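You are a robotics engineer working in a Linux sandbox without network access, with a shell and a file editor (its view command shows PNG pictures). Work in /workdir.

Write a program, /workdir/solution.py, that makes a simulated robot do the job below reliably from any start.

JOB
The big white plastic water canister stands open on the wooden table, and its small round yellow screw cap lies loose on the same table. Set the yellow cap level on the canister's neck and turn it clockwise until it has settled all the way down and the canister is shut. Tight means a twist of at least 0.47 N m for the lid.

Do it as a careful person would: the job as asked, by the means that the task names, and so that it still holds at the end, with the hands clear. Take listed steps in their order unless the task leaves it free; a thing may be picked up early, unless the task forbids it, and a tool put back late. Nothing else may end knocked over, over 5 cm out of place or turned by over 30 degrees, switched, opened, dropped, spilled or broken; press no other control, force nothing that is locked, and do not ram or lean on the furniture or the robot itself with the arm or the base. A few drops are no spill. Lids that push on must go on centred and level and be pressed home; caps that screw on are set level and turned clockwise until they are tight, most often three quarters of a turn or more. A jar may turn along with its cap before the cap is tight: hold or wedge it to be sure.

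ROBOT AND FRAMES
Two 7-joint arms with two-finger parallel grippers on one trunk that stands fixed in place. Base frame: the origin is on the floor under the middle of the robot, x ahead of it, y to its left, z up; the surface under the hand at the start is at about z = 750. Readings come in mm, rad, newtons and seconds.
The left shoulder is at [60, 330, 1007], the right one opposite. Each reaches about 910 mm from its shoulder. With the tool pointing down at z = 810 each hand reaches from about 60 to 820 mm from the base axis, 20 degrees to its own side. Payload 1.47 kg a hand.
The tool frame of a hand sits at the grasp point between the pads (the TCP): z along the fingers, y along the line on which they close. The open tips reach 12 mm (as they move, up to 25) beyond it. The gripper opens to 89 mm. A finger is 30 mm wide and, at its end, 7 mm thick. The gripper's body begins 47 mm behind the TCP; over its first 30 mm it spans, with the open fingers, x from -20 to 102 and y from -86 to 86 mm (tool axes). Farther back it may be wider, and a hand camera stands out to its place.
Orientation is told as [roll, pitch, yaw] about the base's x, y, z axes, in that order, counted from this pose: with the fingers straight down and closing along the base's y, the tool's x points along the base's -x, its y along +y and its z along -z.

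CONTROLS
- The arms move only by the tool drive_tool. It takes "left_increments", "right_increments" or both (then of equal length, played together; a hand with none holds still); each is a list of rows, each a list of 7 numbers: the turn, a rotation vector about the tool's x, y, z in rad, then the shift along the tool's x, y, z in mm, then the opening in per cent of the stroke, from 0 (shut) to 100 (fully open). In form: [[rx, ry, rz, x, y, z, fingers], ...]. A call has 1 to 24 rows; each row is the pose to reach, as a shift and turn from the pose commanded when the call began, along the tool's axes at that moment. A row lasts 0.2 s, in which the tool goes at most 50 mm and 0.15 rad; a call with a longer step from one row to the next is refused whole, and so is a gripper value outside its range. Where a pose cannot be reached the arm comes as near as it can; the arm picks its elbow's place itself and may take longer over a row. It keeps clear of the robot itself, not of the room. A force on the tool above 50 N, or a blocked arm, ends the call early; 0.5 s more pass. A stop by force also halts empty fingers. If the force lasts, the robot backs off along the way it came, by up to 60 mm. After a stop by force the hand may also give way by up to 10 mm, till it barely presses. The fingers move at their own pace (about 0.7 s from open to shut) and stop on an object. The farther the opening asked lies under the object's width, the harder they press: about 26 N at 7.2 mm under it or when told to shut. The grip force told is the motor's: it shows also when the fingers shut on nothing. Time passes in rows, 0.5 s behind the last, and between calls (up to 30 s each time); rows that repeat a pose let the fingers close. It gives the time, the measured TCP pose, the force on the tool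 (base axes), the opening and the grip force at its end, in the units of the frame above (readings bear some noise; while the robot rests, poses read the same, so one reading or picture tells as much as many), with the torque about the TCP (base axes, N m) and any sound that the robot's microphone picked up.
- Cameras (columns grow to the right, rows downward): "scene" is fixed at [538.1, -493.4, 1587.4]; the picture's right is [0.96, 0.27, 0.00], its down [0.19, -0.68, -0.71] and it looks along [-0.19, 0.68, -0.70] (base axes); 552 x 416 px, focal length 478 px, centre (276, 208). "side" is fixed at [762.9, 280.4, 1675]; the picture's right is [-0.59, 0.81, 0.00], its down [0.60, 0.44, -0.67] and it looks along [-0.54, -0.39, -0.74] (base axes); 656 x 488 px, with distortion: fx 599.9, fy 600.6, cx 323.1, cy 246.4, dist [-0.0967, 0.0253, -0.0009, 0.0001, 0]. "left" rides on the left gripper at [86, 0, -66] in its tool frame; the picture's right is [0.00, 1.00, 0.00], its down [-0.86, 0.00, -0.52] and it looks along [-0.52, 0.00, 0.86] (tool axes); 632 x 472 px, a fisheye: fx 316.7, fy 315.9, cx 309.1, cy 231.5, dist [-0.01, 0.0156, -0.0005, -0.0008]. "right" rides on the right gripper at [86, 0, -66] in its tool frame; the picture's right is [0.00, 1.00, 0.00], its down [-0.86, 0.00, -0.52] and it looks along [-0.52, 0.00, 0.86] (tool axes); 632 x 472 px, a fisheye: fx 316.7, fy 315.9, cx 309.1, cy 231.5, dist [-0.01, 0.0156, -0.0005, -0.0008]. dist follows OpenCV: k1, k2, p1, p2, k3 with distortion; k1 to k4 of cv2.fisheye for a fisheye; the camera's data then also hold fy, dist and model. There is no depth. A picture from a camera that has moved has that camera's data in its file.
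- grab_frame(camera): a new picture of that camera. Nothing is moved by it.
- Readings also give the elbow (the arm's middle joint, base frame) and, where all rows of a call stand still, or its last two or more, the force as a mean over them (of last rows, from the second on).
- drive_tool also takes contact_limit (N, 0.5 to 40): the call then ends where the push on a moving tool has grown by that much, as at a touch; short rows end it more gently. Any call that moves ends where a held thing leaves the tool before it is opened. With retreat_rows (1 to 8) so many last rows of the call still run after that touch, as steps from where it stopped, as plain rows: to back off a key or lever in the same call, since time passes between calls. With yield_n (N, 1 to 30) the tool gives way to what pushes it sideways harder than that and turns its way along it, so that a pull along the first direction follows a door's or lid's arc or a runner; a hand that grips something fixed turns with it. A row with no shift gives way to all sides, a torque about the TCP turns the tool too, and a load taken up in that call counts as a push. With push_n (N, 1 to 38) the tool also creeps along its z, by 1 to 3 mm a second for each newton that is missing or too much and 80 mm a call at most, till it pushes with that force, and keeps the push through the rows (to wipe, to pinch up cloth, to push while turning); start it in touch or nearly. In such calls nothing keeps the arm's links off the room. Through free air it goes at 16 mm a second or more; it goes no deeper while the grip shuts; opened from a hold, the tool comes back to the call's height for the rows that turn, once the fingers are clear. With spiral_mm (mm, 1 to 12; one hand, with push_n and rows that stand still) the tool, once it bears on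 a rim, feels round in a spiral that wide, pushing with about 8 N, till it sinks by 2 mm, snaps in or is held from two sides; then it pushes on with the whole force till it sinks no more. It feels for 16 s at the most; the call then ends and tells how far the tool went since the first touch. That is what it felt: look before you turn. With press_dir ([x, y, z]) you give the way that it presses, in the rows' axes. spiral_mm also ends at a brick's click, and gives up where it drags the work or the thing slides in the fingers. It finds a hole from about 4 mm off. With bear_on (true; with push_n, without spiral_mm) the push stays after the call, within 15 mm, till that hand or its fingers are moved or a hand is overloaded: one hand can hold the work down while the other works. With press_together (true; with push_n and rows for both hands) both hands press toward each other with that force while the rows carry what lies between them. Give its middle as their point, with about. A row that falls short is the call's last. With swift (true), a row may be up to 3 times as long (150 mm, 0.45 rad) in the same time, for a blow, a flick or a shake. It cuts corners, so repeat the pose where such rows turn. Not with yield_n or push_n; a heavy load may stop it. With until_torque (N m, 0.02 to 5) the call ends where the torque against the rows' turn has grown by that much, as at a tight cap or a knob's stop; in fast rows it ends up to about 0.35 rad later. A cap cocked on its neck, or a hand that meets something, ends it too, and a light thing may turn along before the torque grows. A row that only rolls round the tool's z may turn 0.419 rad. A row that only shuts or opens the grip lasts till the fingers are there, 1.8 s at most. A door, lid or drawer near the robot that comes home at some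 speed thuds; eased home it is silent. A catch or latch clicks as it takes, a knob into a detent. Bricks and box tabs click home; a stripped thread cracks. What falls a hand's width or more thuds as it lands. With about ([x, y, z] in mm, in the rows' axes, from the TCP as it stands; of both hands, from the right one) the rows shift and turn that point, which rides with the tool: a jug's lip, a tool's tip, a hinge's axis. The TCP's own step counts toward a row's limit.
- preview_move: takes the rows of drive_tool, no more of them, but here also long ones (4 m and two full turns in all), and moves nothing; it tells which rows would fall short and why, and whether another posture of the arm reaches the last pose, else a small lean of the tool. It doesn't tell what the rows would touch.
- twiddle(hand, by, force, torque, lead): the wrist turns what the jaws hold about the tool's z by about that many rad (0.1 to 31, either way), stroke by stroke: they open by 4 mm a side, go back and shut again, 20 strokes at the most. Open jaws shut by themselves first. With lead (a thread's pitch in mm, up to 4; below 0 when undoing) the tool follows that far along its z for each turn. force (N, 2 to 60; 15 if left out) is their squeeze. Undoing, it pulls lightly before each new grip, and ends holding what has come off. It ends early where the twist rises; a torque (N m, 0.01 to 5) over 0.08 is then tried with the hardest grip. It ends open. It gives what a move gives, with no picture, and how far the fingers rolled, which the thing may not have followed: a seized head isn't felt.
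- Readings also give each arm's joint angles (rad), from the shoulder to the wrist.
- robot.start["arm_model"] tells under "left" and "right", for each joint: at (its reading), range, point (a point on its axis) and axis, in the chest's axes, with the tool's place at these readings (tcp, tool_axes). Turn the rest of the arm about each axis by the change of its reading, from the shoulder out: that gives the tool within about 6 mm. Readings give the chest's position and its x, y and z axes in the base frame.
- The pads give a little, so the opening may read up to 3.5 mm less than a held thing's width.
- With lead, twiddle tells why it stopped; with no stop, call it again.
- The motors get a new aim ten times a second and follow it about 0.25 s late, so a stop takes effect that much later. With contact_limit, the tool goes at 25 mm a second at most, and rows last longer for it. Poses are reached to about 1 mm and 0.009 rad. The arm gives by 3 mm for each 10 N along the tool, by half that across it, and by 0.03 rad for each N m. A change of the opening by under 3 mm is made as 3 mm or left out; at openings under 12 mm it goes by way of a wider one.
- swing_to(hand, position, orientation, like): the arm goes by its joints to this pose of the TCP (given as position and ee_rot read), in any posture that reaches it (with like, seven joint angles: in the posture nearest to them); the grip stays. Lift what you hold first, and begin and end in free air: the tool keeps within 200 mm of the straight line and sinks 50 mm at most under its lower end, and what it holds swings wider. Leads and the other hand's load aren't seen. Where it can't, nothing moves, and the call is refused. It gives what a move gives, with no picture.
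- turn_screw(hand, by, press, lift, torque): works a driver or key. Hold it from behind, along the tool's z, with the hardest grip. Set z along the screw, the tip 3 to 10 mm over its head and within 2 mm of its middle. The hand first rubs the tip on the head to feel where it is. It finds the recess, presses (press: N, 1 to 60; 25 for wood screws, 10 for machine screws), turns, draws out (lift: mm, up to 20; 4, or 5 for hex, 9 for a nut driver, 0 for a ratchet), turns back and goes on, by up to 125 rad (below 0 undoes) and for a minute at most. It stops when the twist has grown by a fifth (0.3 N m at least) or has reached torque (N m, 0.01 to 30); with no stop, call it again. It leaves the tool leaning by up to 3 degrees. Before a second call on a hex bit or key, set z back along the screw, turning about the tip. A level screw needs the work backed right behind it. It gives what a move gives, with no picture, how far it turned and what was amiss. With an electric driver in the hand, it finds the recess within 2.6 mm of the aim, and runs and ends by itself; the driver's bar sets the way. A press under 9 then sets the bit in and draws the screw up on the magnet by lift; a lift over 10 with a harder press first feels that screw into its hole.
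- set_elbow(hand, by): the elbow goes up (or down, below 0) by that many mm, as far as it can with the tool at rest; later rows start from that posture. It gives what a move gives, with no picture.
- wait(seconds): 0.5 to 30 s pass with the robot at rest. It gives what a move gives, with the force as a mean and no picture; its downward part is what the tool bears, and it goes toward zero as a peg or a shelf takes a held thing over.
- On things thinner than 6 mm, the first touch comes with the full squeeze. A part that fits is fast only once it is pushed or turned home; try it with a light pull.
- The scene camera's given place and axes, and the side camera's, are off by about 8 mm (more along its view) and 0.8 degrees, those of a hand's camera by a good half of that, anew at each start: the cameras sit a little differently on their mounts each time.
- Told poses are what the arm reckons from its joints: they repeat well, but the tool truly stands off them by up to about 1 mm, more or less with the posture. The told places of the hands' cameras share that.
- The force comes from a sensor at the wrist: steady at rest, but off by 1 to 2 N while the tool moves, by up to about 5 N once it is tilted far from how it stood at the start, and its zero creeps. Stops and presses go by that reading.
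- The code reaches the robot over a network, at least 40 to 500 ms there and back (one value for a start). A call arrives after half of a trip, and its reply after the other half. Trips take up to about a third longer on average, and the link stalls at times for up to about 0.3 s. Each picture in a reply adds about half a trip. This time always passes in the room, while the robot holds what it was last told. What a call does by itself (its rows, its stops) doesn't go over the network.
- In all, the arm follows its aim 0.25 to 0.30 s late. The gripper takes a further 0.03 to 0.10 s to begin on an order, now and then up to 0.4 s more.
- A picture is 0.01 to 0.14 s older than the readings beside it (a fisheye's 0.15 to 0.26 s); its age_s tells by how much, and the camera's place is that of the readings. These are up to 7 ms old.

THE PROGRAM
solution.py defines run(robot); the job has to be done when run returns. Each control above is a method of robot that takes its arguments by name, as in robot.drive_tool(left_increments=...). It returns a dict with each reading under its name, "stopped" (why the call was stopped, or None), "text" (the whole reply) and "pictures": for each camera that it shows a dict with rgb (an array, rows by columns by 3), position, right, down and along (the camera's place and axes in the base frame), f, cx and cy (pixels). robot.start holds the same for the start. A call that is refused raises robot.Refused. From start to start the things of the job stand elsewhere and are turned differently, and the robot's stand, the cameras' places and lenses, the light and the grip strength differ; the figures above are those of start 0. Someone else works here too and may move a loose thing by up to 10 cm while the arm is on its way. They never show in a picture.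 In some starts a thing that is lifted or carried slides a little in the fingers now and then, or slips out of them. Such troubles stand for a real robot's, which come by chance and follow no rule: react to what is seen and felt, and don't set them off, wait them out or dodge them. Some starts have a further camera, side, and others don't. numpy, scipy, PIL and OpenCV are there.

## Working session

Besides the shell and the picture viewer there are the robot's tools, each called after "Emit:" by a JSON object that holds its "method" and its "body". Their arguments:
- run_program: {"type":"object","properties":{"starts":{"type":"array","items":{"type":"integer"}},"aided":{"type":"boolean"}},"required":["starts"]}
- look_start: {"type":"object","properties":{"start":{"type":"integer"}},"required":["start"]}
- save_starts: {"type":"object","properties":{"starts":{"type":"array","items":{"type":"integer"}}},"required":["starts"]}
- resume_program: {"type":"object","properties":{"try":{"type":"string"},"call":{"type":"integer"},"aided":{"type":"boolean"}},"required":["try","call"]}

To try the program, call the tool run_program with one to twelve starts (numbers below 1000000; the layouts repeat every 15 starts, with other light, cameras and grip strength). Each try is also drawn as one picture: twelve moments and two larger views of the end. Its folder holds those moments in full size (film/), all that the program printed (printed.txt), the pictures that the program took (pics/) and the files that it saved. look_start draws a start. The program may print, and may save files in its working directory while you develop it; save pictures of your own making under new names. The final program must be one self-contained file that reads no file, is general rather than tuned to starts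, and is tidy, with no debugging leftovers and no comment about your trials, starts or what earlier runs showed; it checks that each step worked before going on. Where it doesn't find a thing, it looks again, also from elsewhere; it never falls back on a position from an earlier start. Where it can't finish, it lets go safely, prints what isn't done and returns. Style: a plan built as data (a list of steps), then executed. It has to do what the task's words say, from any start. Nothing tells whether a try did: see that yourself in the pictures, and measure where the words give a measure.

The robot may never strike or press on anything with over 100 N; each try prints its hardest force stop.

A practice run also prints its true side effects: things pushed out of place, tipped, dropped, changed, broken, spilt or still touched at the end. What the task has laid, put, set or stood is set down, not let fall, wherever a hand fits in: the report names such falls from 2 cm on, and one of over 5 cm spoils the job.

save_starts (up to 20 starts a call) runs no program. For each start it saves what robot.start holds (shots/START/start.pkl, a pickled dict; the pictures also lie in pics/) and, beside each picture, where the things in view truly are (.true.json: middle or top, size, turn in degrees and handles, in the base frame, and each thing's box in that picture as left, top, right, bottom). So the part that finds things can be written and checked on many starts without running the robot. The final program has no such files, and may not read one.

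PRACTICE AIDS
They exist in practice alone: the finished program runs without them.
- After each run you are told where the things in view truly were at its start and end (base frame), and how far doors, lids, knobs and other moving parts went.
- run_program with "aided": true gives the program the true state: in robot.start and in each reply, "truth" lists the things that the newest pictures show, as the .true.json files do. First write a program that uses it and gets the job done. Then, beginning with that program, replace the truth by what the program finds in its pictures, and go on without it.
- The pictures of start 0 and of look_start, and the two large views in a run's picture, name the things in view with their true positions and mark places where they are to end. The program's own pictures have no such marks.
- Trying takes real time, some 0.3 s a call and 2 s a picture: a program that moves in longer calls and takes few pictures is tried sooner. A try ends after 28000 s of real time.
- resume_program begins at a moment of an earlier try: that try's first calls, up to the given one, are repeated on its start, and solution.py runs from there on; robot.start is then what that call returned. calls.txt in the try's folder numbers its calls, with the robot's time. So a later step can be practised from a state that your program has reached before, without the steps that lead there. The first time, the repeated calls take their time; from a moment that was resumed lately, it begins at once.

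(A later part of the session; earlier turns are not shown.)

View /workdir/my/m_right.png

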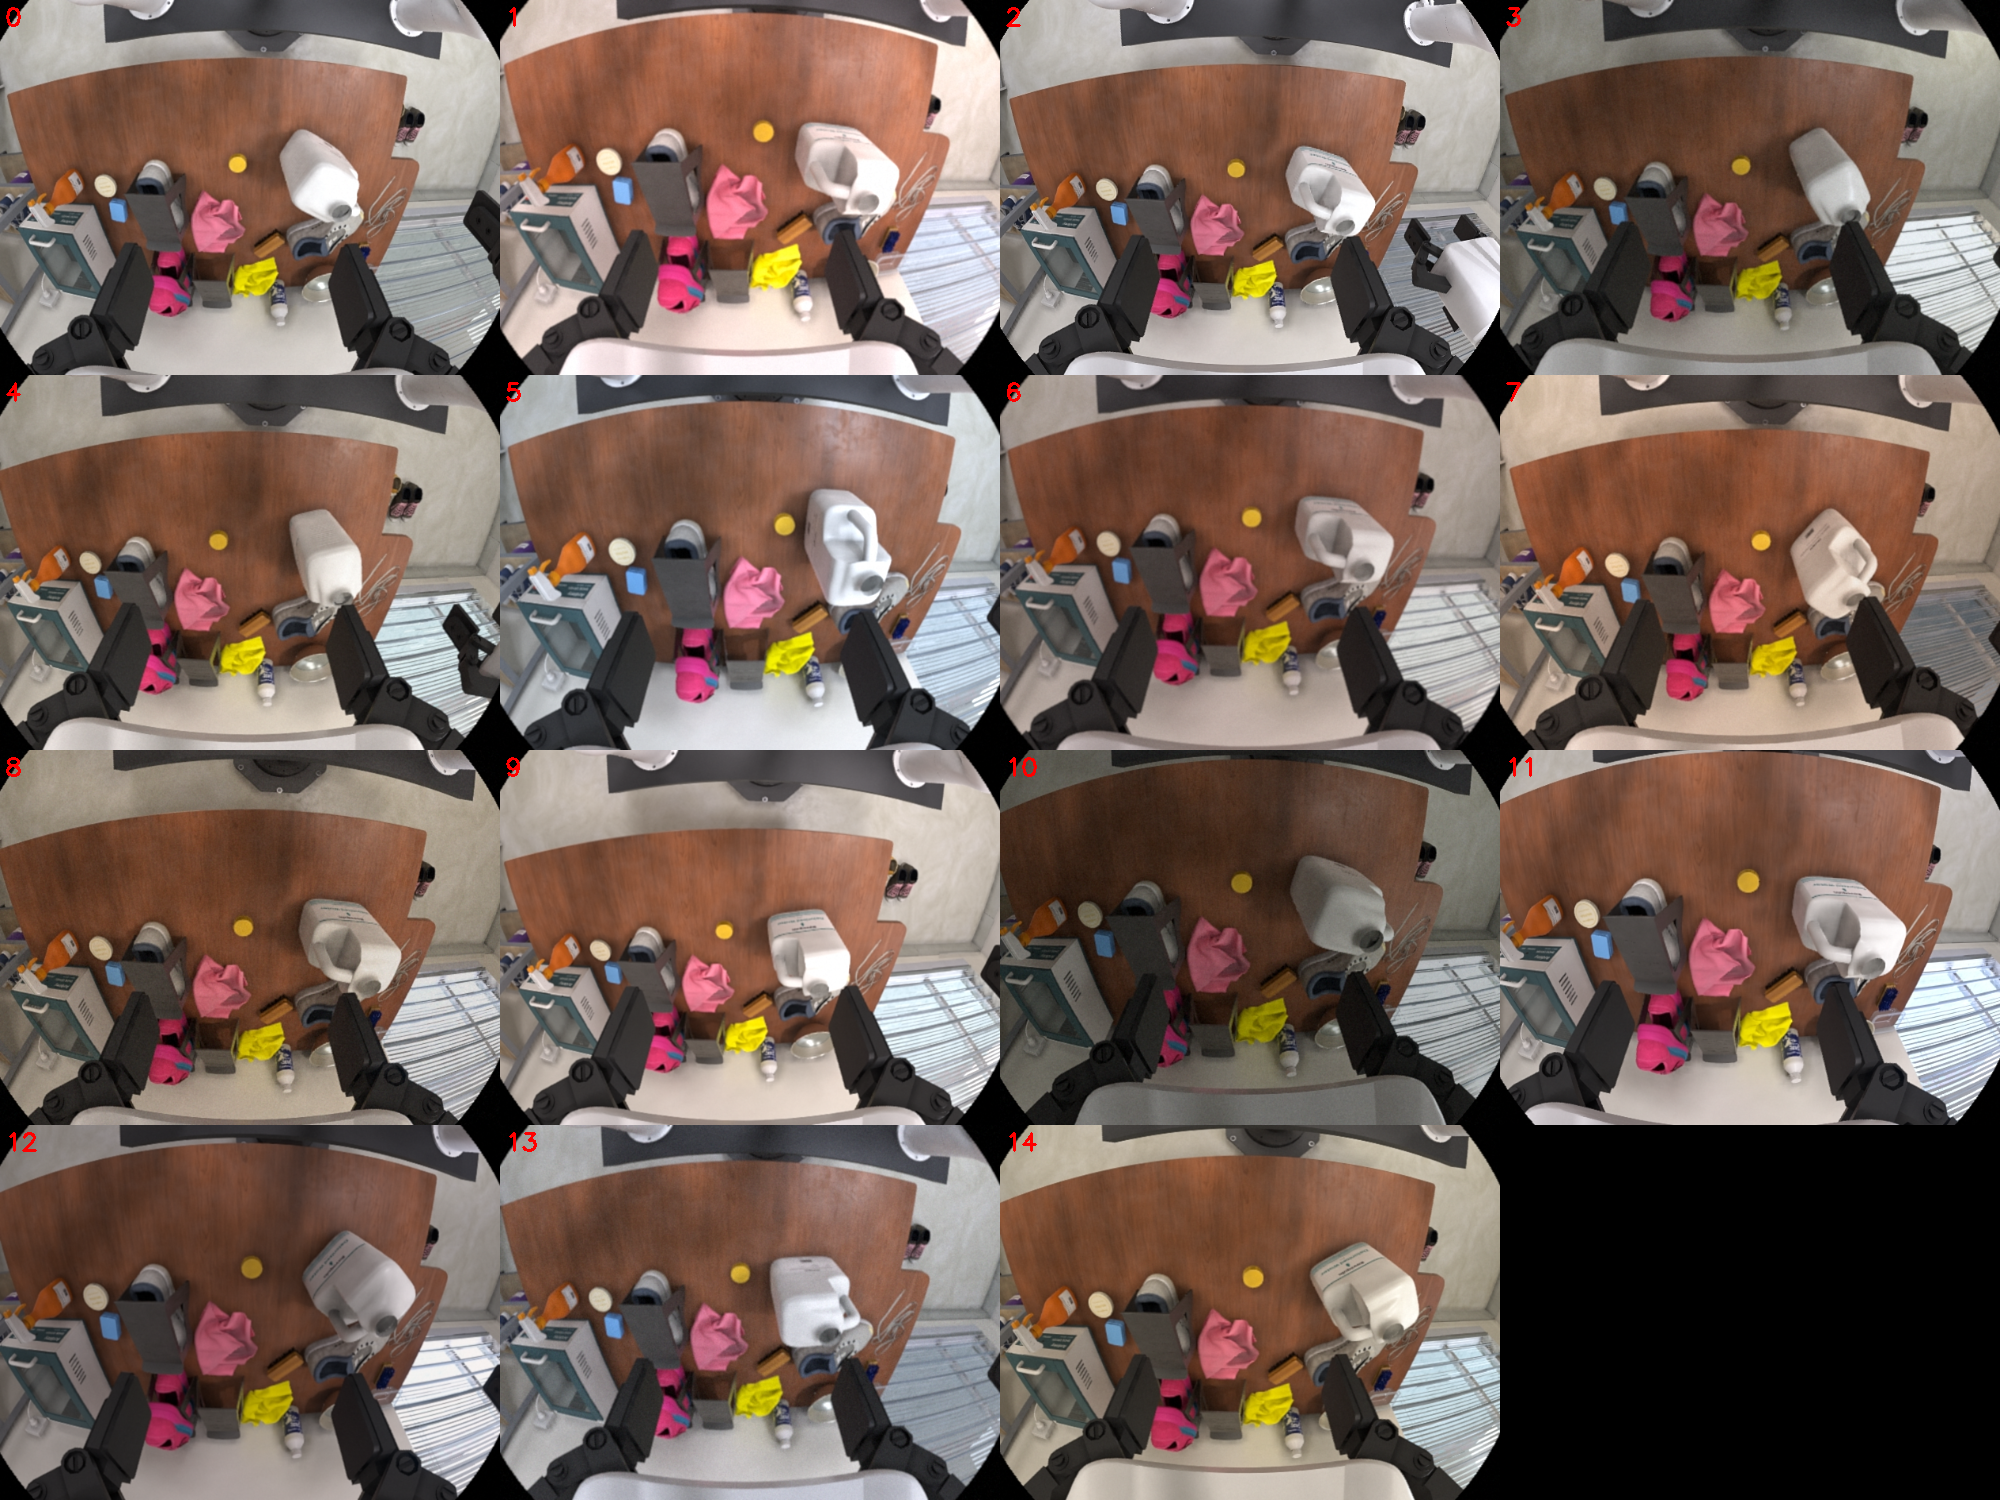

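View /workdir/my/m_scene.png

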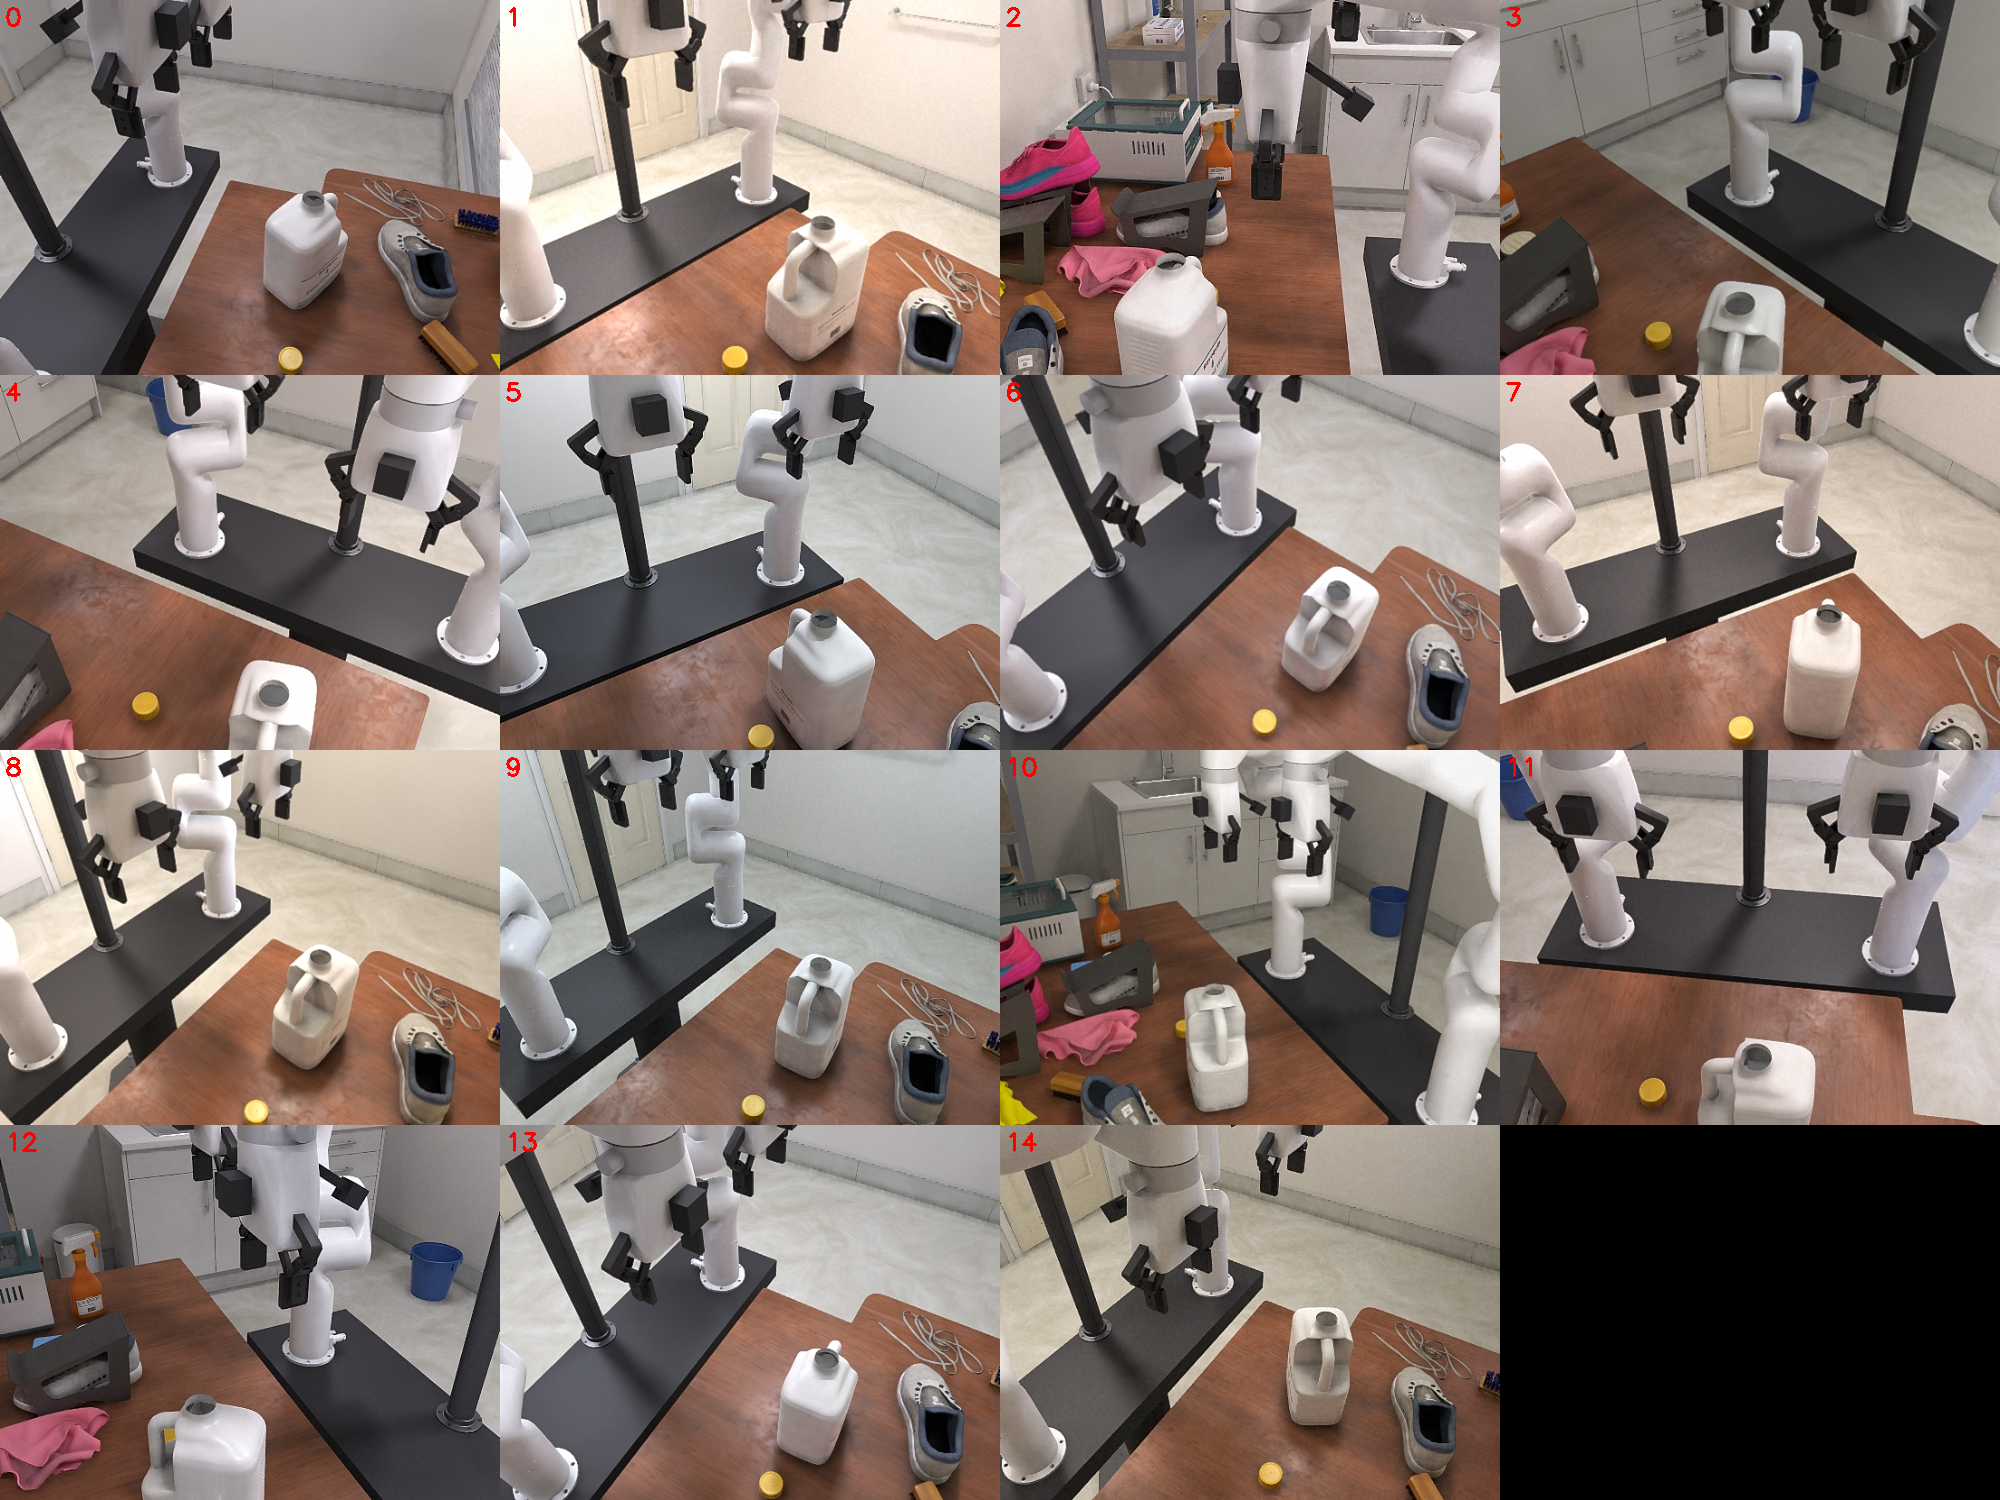

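View /workdir/my/m_left.png

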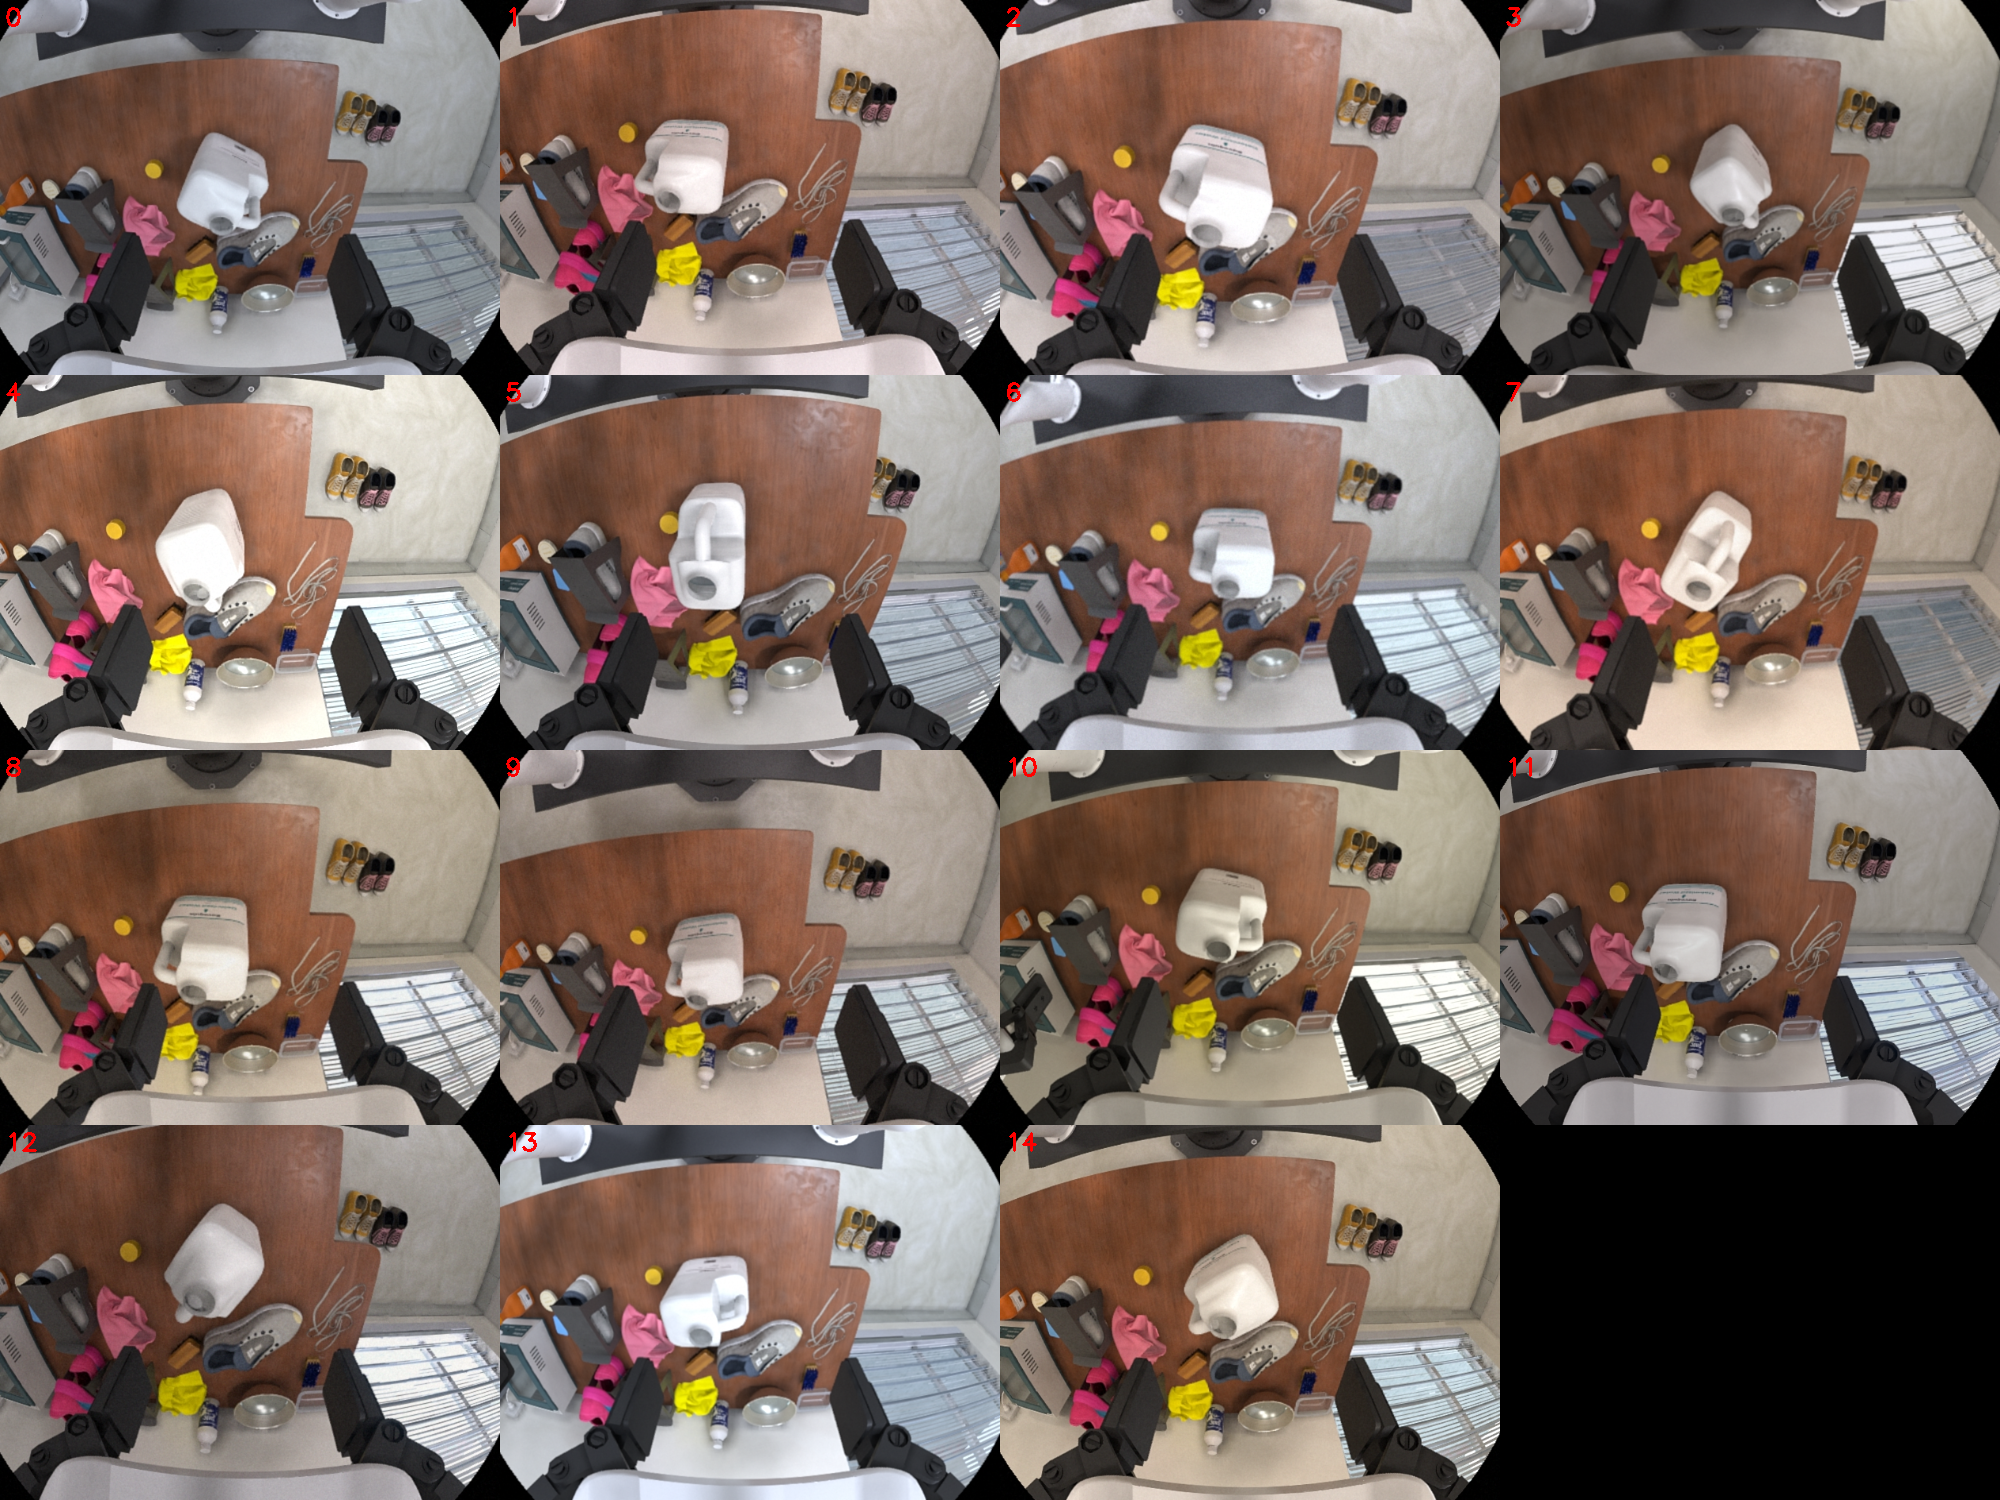

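```bash
cd /workdir; cat > my/zoom.py <<'E'
import pickle, json, numpy as np, cv2, sys
ims=[]
for s,cam in [(1,'scene'),(2,'scene'),(5,'scene'),(11,'scene'),(12,'scene'),(14,'scene'),(10,'scene'),(6,'scene')]:
    d=pickle.load(open(f'shots/{s}/start.pkl','rb'))
    im=d['pictures'][cam]['rgb'][:,:,::-1].copy()
    t=json.load(open(f'shots/{s}/pics/000_{cam}.true.json'))
    l,tp,r,b=t['things'][0]['box']
    cx=(l+r)//2
    im=cv2.copyMakeBorder(im,200,200,200,200,0)
    c=im[tp+200-10:tp+200+170,cx+200-75:cx+200+75]
    ims.append(cv2.resize(c,None,fx=3.2,fy=3.2,interpolation=cv2.INTER_CUBIC))
cv2.imwrite('my/z.png',np.vstack([np.hstack(ims[:4]),np.hstack(ims[4:])]))
E
python3 my/zoom.py
```

```text
(no output)
```

View /workdir/my/z.png

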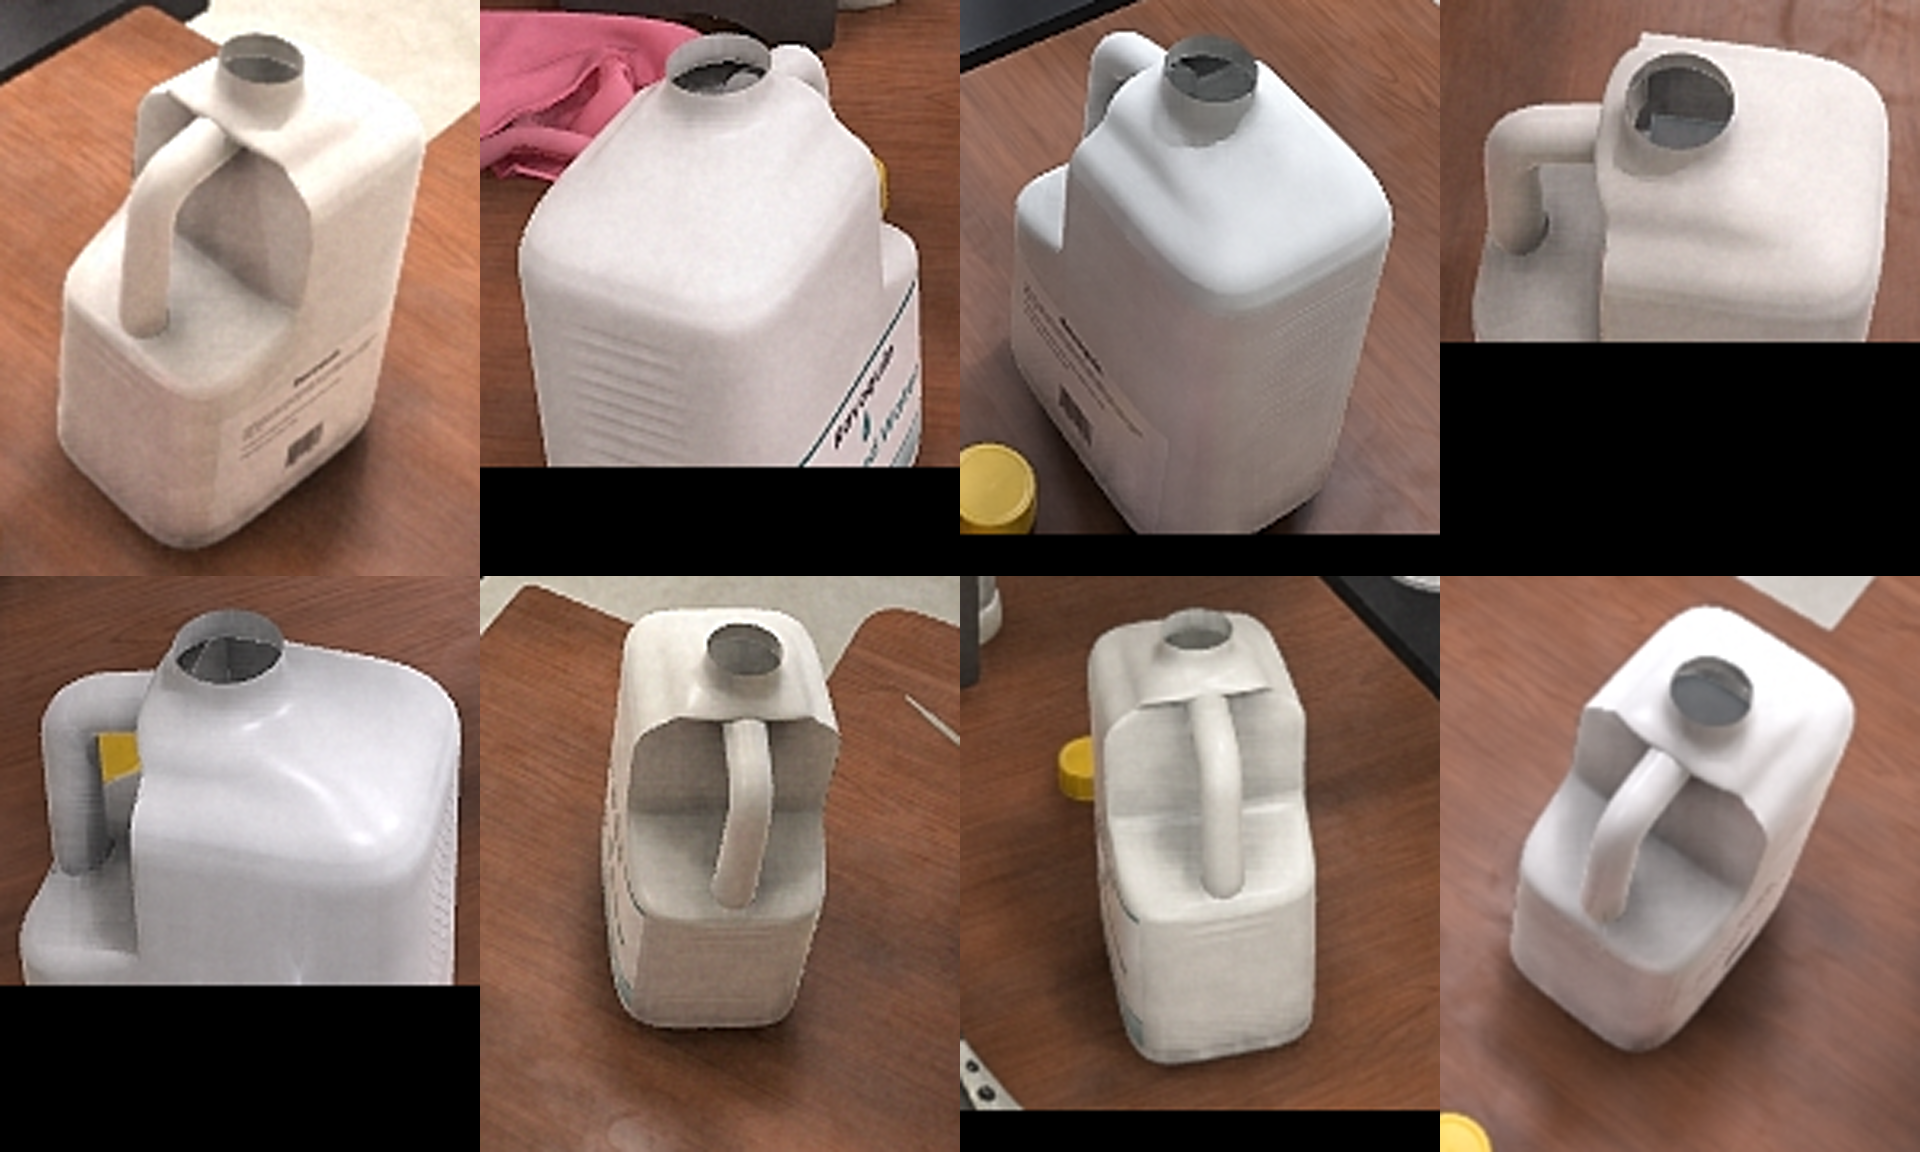

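```bash
cd /workdir; cat > my/geo.py <<'E'
import numpy as np, cv2
from scipy.spatial.transform import Rotation as Rot
def cam_axes(p): return np.column_stack([p['right'],p['down'],p['along']])
def project(p,P):
    q=(np.atleast_2d(P)-p['position'])@cam_axes(p)
    fx=p['f'];fy=p.get('fy',fx);d=p.get('dist')
    if p.get('model')=='fisheye':
        r=np.hypot(q[:,0],q[:,1]);th=np.arctan2(r,q[:,2]);t2=th*th
        s=th*(1+t2*(d[0]+t2*(d[1]+t2*(d[2]+t2*d[3]))))/np.maximum(r,1e-9)
        x,y=q[:,0]*s,q[:,1]*s
    else:
        x,y=q[:,0]/q[:,2],q[:,1]/q[:,2]
        if d is not None:
            r2=x*x+y*y;k=1+r2*(d[0]+r2*(d[1]+r2*d[4]))
            x,y=x*k+2*d[2]*x*y+d[3]*(r2+2*x*x),y*k+d[2]*(r2+2*y*y)+2*d[3]*x*y
    return np.column_stack([fx*x+p['cx'],fy*y+p['cy']])
def rays(p,uv):
    uv=np.atleast_2d(np.asarray(uv,float));fx=p['f'];fy=p.get('fy',fx);d=p.get('dist')
    x=(uv[:,0]-p['cx'])/fx;y=(uv[:,1]-p['cy'])/fy
    if p.get('model')=='fisheye':
        rd=np.maximum(np.hypot(x,y),1e-9);th=rd.copy()
        for _ in range(8):
            t2=th*th;th=rd/(1+t2*(d[0]+t2*(d[1]+t2*(d[2]+t2*d[3]))))
        q=np.column_stack([x/rd*np.sin(th),y/rd*np.sin(th),np.cos(th)])
    else:
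        if d is not None:
            xy=cv2.undistortPoints(np.column_stack([x,y])[:,None],np.eye(3),np.asarray(d,float))[:,0];x,y=xy.T
        q=np.column_stack([x,y,np.ones_like(x)]);q/=np.linalg.norm(q,axis=1)[:,None]
    return q@cam_axes(p).T
def on_plane(p,uv,z):
    r=rays(p,uv);return p['position']+r*((z-p['position'][2])/r[:,2])[:,None]
def tri(obs):
    A=np.zeros((3,3));b=np.zeros(3)
    for p,uv in obs:
        r=rays(p,uv)[0];M=np.eye(3)-np.outer(r,r);A+=M;b+=M@p['position']
    return np.linalg.solve(A,b)
E
cat > my/t1.py <<'E'
import pickle, json, numpy as np, cv2, sys
sys.path.insert(0,'my')
from geo import *
for s in range(15):
    d=pickle.load(open(f'shots/{s}/start.pkl','rb'))
    t=json.load(open(f'shots/{s}/pics/000_right.true.json'))['things'][0]
    obs=[];out=[]
    for c in ['left','right']:
        p=d['pictures'][c]
        hsv=cv2.cvtColor(p['rgb'],cv2.COLOR_RGB2HSV)
        m=((hsv[...,0]>17)&(hsv[...,0]<35)&(hsv[...,1]>140)&(hsv[...,2]>60)).astype(np.uint8)
        n,l,st,ce=cv2.connectedComponentsWithStats(m)
        for i in range(1,n):
            if st[i,4]<100: continue
            P=on_plane(p,ce[i],762)[0]
            if 300<P[0]<620 and -300<P[1]<100:
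                obs.append((p,ce[i]));dist=np.linalg.norm(P-p['position'])
                out.append((P[:2].round(),round(2*np.sqrt(st[i,4]/np.pi)*dist/316),np.median(hsv[l==i],axis=0)))
    P=tri(obs)
    print(s,P.round(),out,'can',t['centre'][:2],t['yaw'],'d',np.linalg.norm(P[:2]-t['centre'][:2]).round())
E
python3 my/t1.py
```

```text
0 [ 512. -125.  761.] [(array([ 508., -123.]), 52, array([ 23., 194., 194.])), (array([ 515., -125.]), 51, array([ 22., 192., 245.]))] can [493.0, 84.0] 61.0 d 210.0
1 [ 453. -122.  768.] [(array([ 449., -124.]), 50, array([ 21., 206., 187.])), (array([ 460., -122.]), 48, array([ 20., 194., 247.]))] can [498.0, 49.0] -94.0 d 177.0
2 [ 508. -170.  764.] [(array([ 507., -171.]), 51, array([ 21., 198., 226.])), (array([ 512., -171.]), 50, array([ 22., 193., 214.]))] can [514.0, 57.0] -106.0 d 227.0
3 [ 514. -124.  750.] [(array([ 510., -120.]), 51, array([ 22., 203., 183.])), (array([ 505., -123.]), 51, array([ 22., 197., 179.]))] can [496.0, 87.0] 34.0 d 211.0
4 [ 507. -174.  763.] [(array([ 504., -174.]), 51, array([ 22., 201., 239.])), (array([ 511., -175.]), 50, array([ 21., 199., 207.]))] can [510.0, 83.0] 16.0 d 257.0
5 [457.  33. 771.] [(array([462.,  29.]), 48, array([ 22., 193., 189.])), (array([458.,  34.]), 53, array([ 23., 181., 211.]))] can [456.0, 142.0] -180.0 d 109.0
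6 [455. -68. 768.] [(array([459., -71.]), 52, array([ 23., 189., 232.])), (array([456., -68.]), 50, array([ 21., 195., 217.]))] can [462.0, 130.0] -92.0 d 198.0
7 [508. -66. 762.] [(array([510., -66.]), 50, array([ 21., 197., 240.])), (array([506., -66.]), 49, array([ 21., 196., 239.]))] can [512.0, 95.0] 143.0 d 161.0
8 [ 565. -170.  765.] [(array([ 564., -171.]), 49, array([ 21., 211., 207.])), (array([ 569., -170.]), 49, array([ 21., 205., 201.]))] can [548.0, 56.0] -94.0 d 226.0
9 [ 562. -178.  762.] [(array([ 563., -179.]), 50, array([ 21., 205., 208.])), (array([ 562., -178.]), 49, array([ 21., 198., 249.]))] can [562.0, 38.0] -81.0 d 216.0
10 [ 460. -167.  747.] [(array([ 454., -161.]), 51, array([ 21., 211., 190.])), (array([ 455., -167.]), 50, array([ 22., 207., 138.]))] can [464.0, 33.0] 76.0 d 200.0
11 [ 466. -131.  731.] [(array([ 455., -112.]), 50, array([ 21., 205., 161.])), (array([ 455., -132.]), 50, array([ 21., 196., 205.]))] can [506.0, 68.0] -91.0 d 203.0
12 [ 459. -173.  765.] [(array([ 451., -172.]), 50, array([ 21., 205., 149.])), (array([ 468., -174.]), 50, array([ 21., 196., 150.]))] can [455.0, 36.0] -37.0 d 209.0
13 [ 459. -120.  758.] [(array([ 457., -119.]), 51, array([ 23., 189., 208.])), (array([ 457., -120.]), 51, array([ 22., 187., 191.]))] can [474.0, 42.0] 95.0 d 163.0
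14 [ 524. -126.  733.] [(array([ 515., -113.]), 50, array([ 21., 211., 213.])), (array([ 508., -127.]), 50, array([ 21., 204., 216.]))] can [497.0, 108.0] -58.0 d 236.0
```

```bash
cd /workdir; cat > my/probe_lib.py <<'E'
import pickle
R0=np.diag([-1.,1.,-1.])
def down(yaw): return Rot.from_euler('z',yaw).as_matrix()@R0
class B:
    def __init__(s,robot):
        s.r=robot;s.last=robot.start;s.n=0;s.op={h:100. if robot.start[h+'_opening']>85 else 0. for h in('left','right')};s.shots=[]
    def pose(s,h):
        return np.array(s.last[h+'_position'],float),Rot.from_euler('xyz',s.last[h+'_ee_rot']).as_matrix()@R0
    def call(s,name,**k):
        s.last=getattr(s.r,name)(**k);return s.last
    def show(s,h,tag=''):
        l=s.last
        print(tag,'t',l['time_s'],l[h+'_position'],l[h+'_ee_rot'],'F',l[h+'_contact_force'],'M',l[h+'_moment'],'op',l[h+'_opening'],l[h+'_finger_force'],'j7',l[h+'_joint angles'][6],'stop',l['stopped'],list(l.get('pictures',{})))
    def move(s,h,p,R=None,op=None,step=40,rs=0.14,**k):
        p0,Ra=s.pose(h)
        if R is None:R=Ra
        if op is not None:s.op[h]=op
        p=np.array(p,float)
        rv=Rot.from_matrix(Ra.T@R).as_rotvec();d=Ra.T@(p-p0)
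        n=max(1,int(np.ceil(max(np.linalg.norm(d)/step,np.linalg.norm(rv)/rs))))
        m=min(n,24)
        rows=[[*map(float,rv*i/n),*map(float,d*i/n),s.op[h]] for i in range(1,m+1)]
        s.call('drive_tool',**{h+'_increments':rows},**k)
        if n>24 and not s.last['stopped']: return s.move(h,p,R,None,step,rs,**k)
        return s.last
    def grab(s,c,tag=''):
        r=s.r.grab_frame(camera=c)
        s.shots.append(dict(tag=tag,cam=c,pic=r['pictures'][c],read={k:v for k,v in s.last.items() if k not in('pictures',)},truth=r.get('truth')))
        return r
    def save(s): pickle.dump(s.shots,open('shots.pkl','wb'))
E
cat > my/p1.py <<'E'
def run(robot):
    b=B(robot)
    print(robot.start['truth'])
    C=np.array([493,84,1018.]);cap=np.array([512,-125,762.])
    b.move('left',[330,380,1250],down(0));print(b.last['text']);print(b.last.keys(),list(b.last['pictures']))
    for yaw in (0.6,0,-1.0,-2.0,-3.0,-4.0):
        b.move('right',C+[0,0,76],down(yaw));b.show('right','view');r=b.grab('right',f'neck{yaw}')
    print(r['text'],r.keys())
    b.grab('left','hand');b.grab('scene','hand');b.grab('side','hand')
    b.move('right',C+[0,0,76],down(-2))
    b.move('right',C+[0,0,76],down(0))
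    b.move('right',[512,-125,1100],down(0));b.grab('right','cap_high')
    for yaw in (0,-1.57):
        b.move('right',[512,-125,850],down(yaw));b.show('right','view');b.grab('right',f'cap{yaw}')
        b.grab('left','hand');b.grab('scene','hand');b.grab('side','hand')
    b.move('right',[512,-125,820],down(0),op=0);b.move('right',[512,-125,820],down(0),op=0);b.grab('right','shut')
    b.move('right',[512,-125,770],down(0),step=5,contact_limit=3);b.show('right','cap top');print(b.last['text'])
    b.move('right',[512,-125,820],down(0))
    b.move('right',[430,-125,800],down(0))
    b.move('right',[430,-125,750],down(0),step=5,contact_limit=3);b.show('right','table shut')
    b.move('right',[430,-125,800],down(0),op=52);b.move('right',[430,-125,800],down(0))
    b.move('right',[430,-125,750],down(0),step=5,contact_limit=3);b.show('right','table 52')
    b.move('right',[430,-125,800],down(0),op=75);b.move('right',[430,-125,800],down(0))
    b.move('right',[430,-125,750],down(0),step=5,contact_limit=3);b.show('right','table 75')
    b.move('right',[430,-125,850],down(0))
    b.save()
E
cat my/geo.py my/probe_lib.py my/p1.py > solution.py
```

```text
(no output)
```

Emit:
{"method": "run_program", "body": {"starts": [0], "aided": true}}

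```text
start 0: the program ran to its end; ended at 54 s after 44 calls; force stops 0; side effects: none; picture: runs/002_start0/film.png
truly, at the start (base frame, mm): deionised water jug middle [493.0, 84.0, 884.0], turned 61.0 degrees
truly, at the end (base frame, mm): deionised water jug middle [493.0, 84.0, 884.0], turned 61.0 degrees; lid middle [510.0, -120.0, 761.0], turned -90.0 degrees; shoe stacker middle [641.0, -345.0, 824.0], turned -92.0 degrees; laced sneaker middle [632.0, -343.0, 805.0], turned 6.0 degrees; microfibre cloth middle [720.0, -197.0, 762.0], its own corners [[652.0, -251.0, 757.0], [732.0, -135.0, 768.0], [836.0, -174.0, 752.0], [696.0, -109.0, 768.0]], 44% lying open; horsehair brush middle [798.0, -20.0, 771.0], turned -44.0 degrees; unlaced sneaker middle [731.0, 164.0, 814.0], turned 112.0 degrees; tin lid middle [580.0, -535.0, 767.0], turned -80.0 degrees; polish tin middle [580.0, -535.0, 759.0], turned -80.0 degrees
2] M [0.01, -0.03, 0.0] op 88.9 0.1 j7 1.487 stop None []
taken dict_keys(['stopped', 'text', 'taken', 'truth', 'pictures'])
view t 29.7 [512.6, -124.6, 851.0] [0.002, 0.0, -0.002] F [-0.1, -0.1, -0.3] M [0.01, -0.02, 0.0] op 88.9 0.0 j7 -2.733 stop None []
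view t 33.4 [512.5, -124.5, 849.9] [0.0, 0.004, -1.571] F [-0.4, -0.3, -0.2] M [0.04, -0.06, 0.01] op 88.9 0.0 j7 -1.201 stop None []
cap top t 40.2 [512.1, -125.3, 796.6] [-0.001, 0.0, -0.002] F [-0.1, -0.1, 0.6] M [0.01, -0.02, 0.01] op 0.0 19.8 j7 -2.721 stop stopped in row 7 (right hand): the force on the tool changed by as much as was asked; the commanded pose now lies on the row's line, as far along as the tool got []
time_s: 40.2
left_position: [329.4, 380.1, 1250.0]
left_ee_rot: [-0.002, 0.0, -0.002]
left_contact_force: [0.1, 0.0, -0.2]
left_moment: [0.0, 0.02, 0.0]
left_opening: 88.9
left_finger_force: 0.0
left_joint angles: [0.728, -0.588, -0.466, 1.628, -0.281, 2.035, -2.939]
left_elbow: [-16.0, 429.8, 1277.0]
right_position: [512.1, -125.3, 796.6]
right_ee_rot: [-0.001, 0.0, -0.002]
right_contact_force: [-0.1, -0.1, 0.6]
right_moment: [0.01, -0.02, 0.01]
right_opening: 0.0
right_finger_force: 19.8
right_joint angles: [0.449, 0.344, -0.023, 2.133, 0.009, 0.667, -2.721]
right_elbow: [193.9, -267.1, 1265.0]
right joints allow a turn about the tool's z of: [6.283, -0.349]
chest position: [0.2, 0.1, 1007.0]
chest axes: [[1.0, 0.0, 0.0], [0.0, 1.0, 0.0], [0.0, 0.0, 1.0]]
stopped in row 7 (right hand): the force on the tool changed by as much as was asked; the commanded pose now lies on the row's line, as far along as the tool got
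table shut t 44.5 [429.9, -124.7, 774.7] [-0.002, 0.0, -0.002] F [-0.1, 0.3, 0.6] M [-0.05, -0.02, 0.0] op 0.0 20.2 j7 -2.621 stop stopped in row 8 (right hand): the force on the tool changed by as much as was asked; the commanded pose now lies on the row's line, as far along as the tool got []
table 52 t 48.4 [429.8, -124.7, 773.8] [0.0, 0.002, -0.002] F [-0.2, -0.1, -0.2] M [0.0, -0.03, 0.0] op 46.8 0.1 j7 -2.625 stop stopped in row 8 (right hand): the force on the tool changed by as much as was asked; the commanded pose now lies on the row's line, as far along as the tool got []
table 75 t 52.9 [430.3, -124.8, 769.7] [0.0, -0.002, -0.002] F [-0.3, -0.5, 1.4] M [-0.01, -0.04, 0.0] op 66.8 0.4 j7 -2.618 stop stopped in row 8 (right hand): the force on the tool changed by as much as was asked; the commanded pose now lies on the row's line, as far along as the tool got []
```

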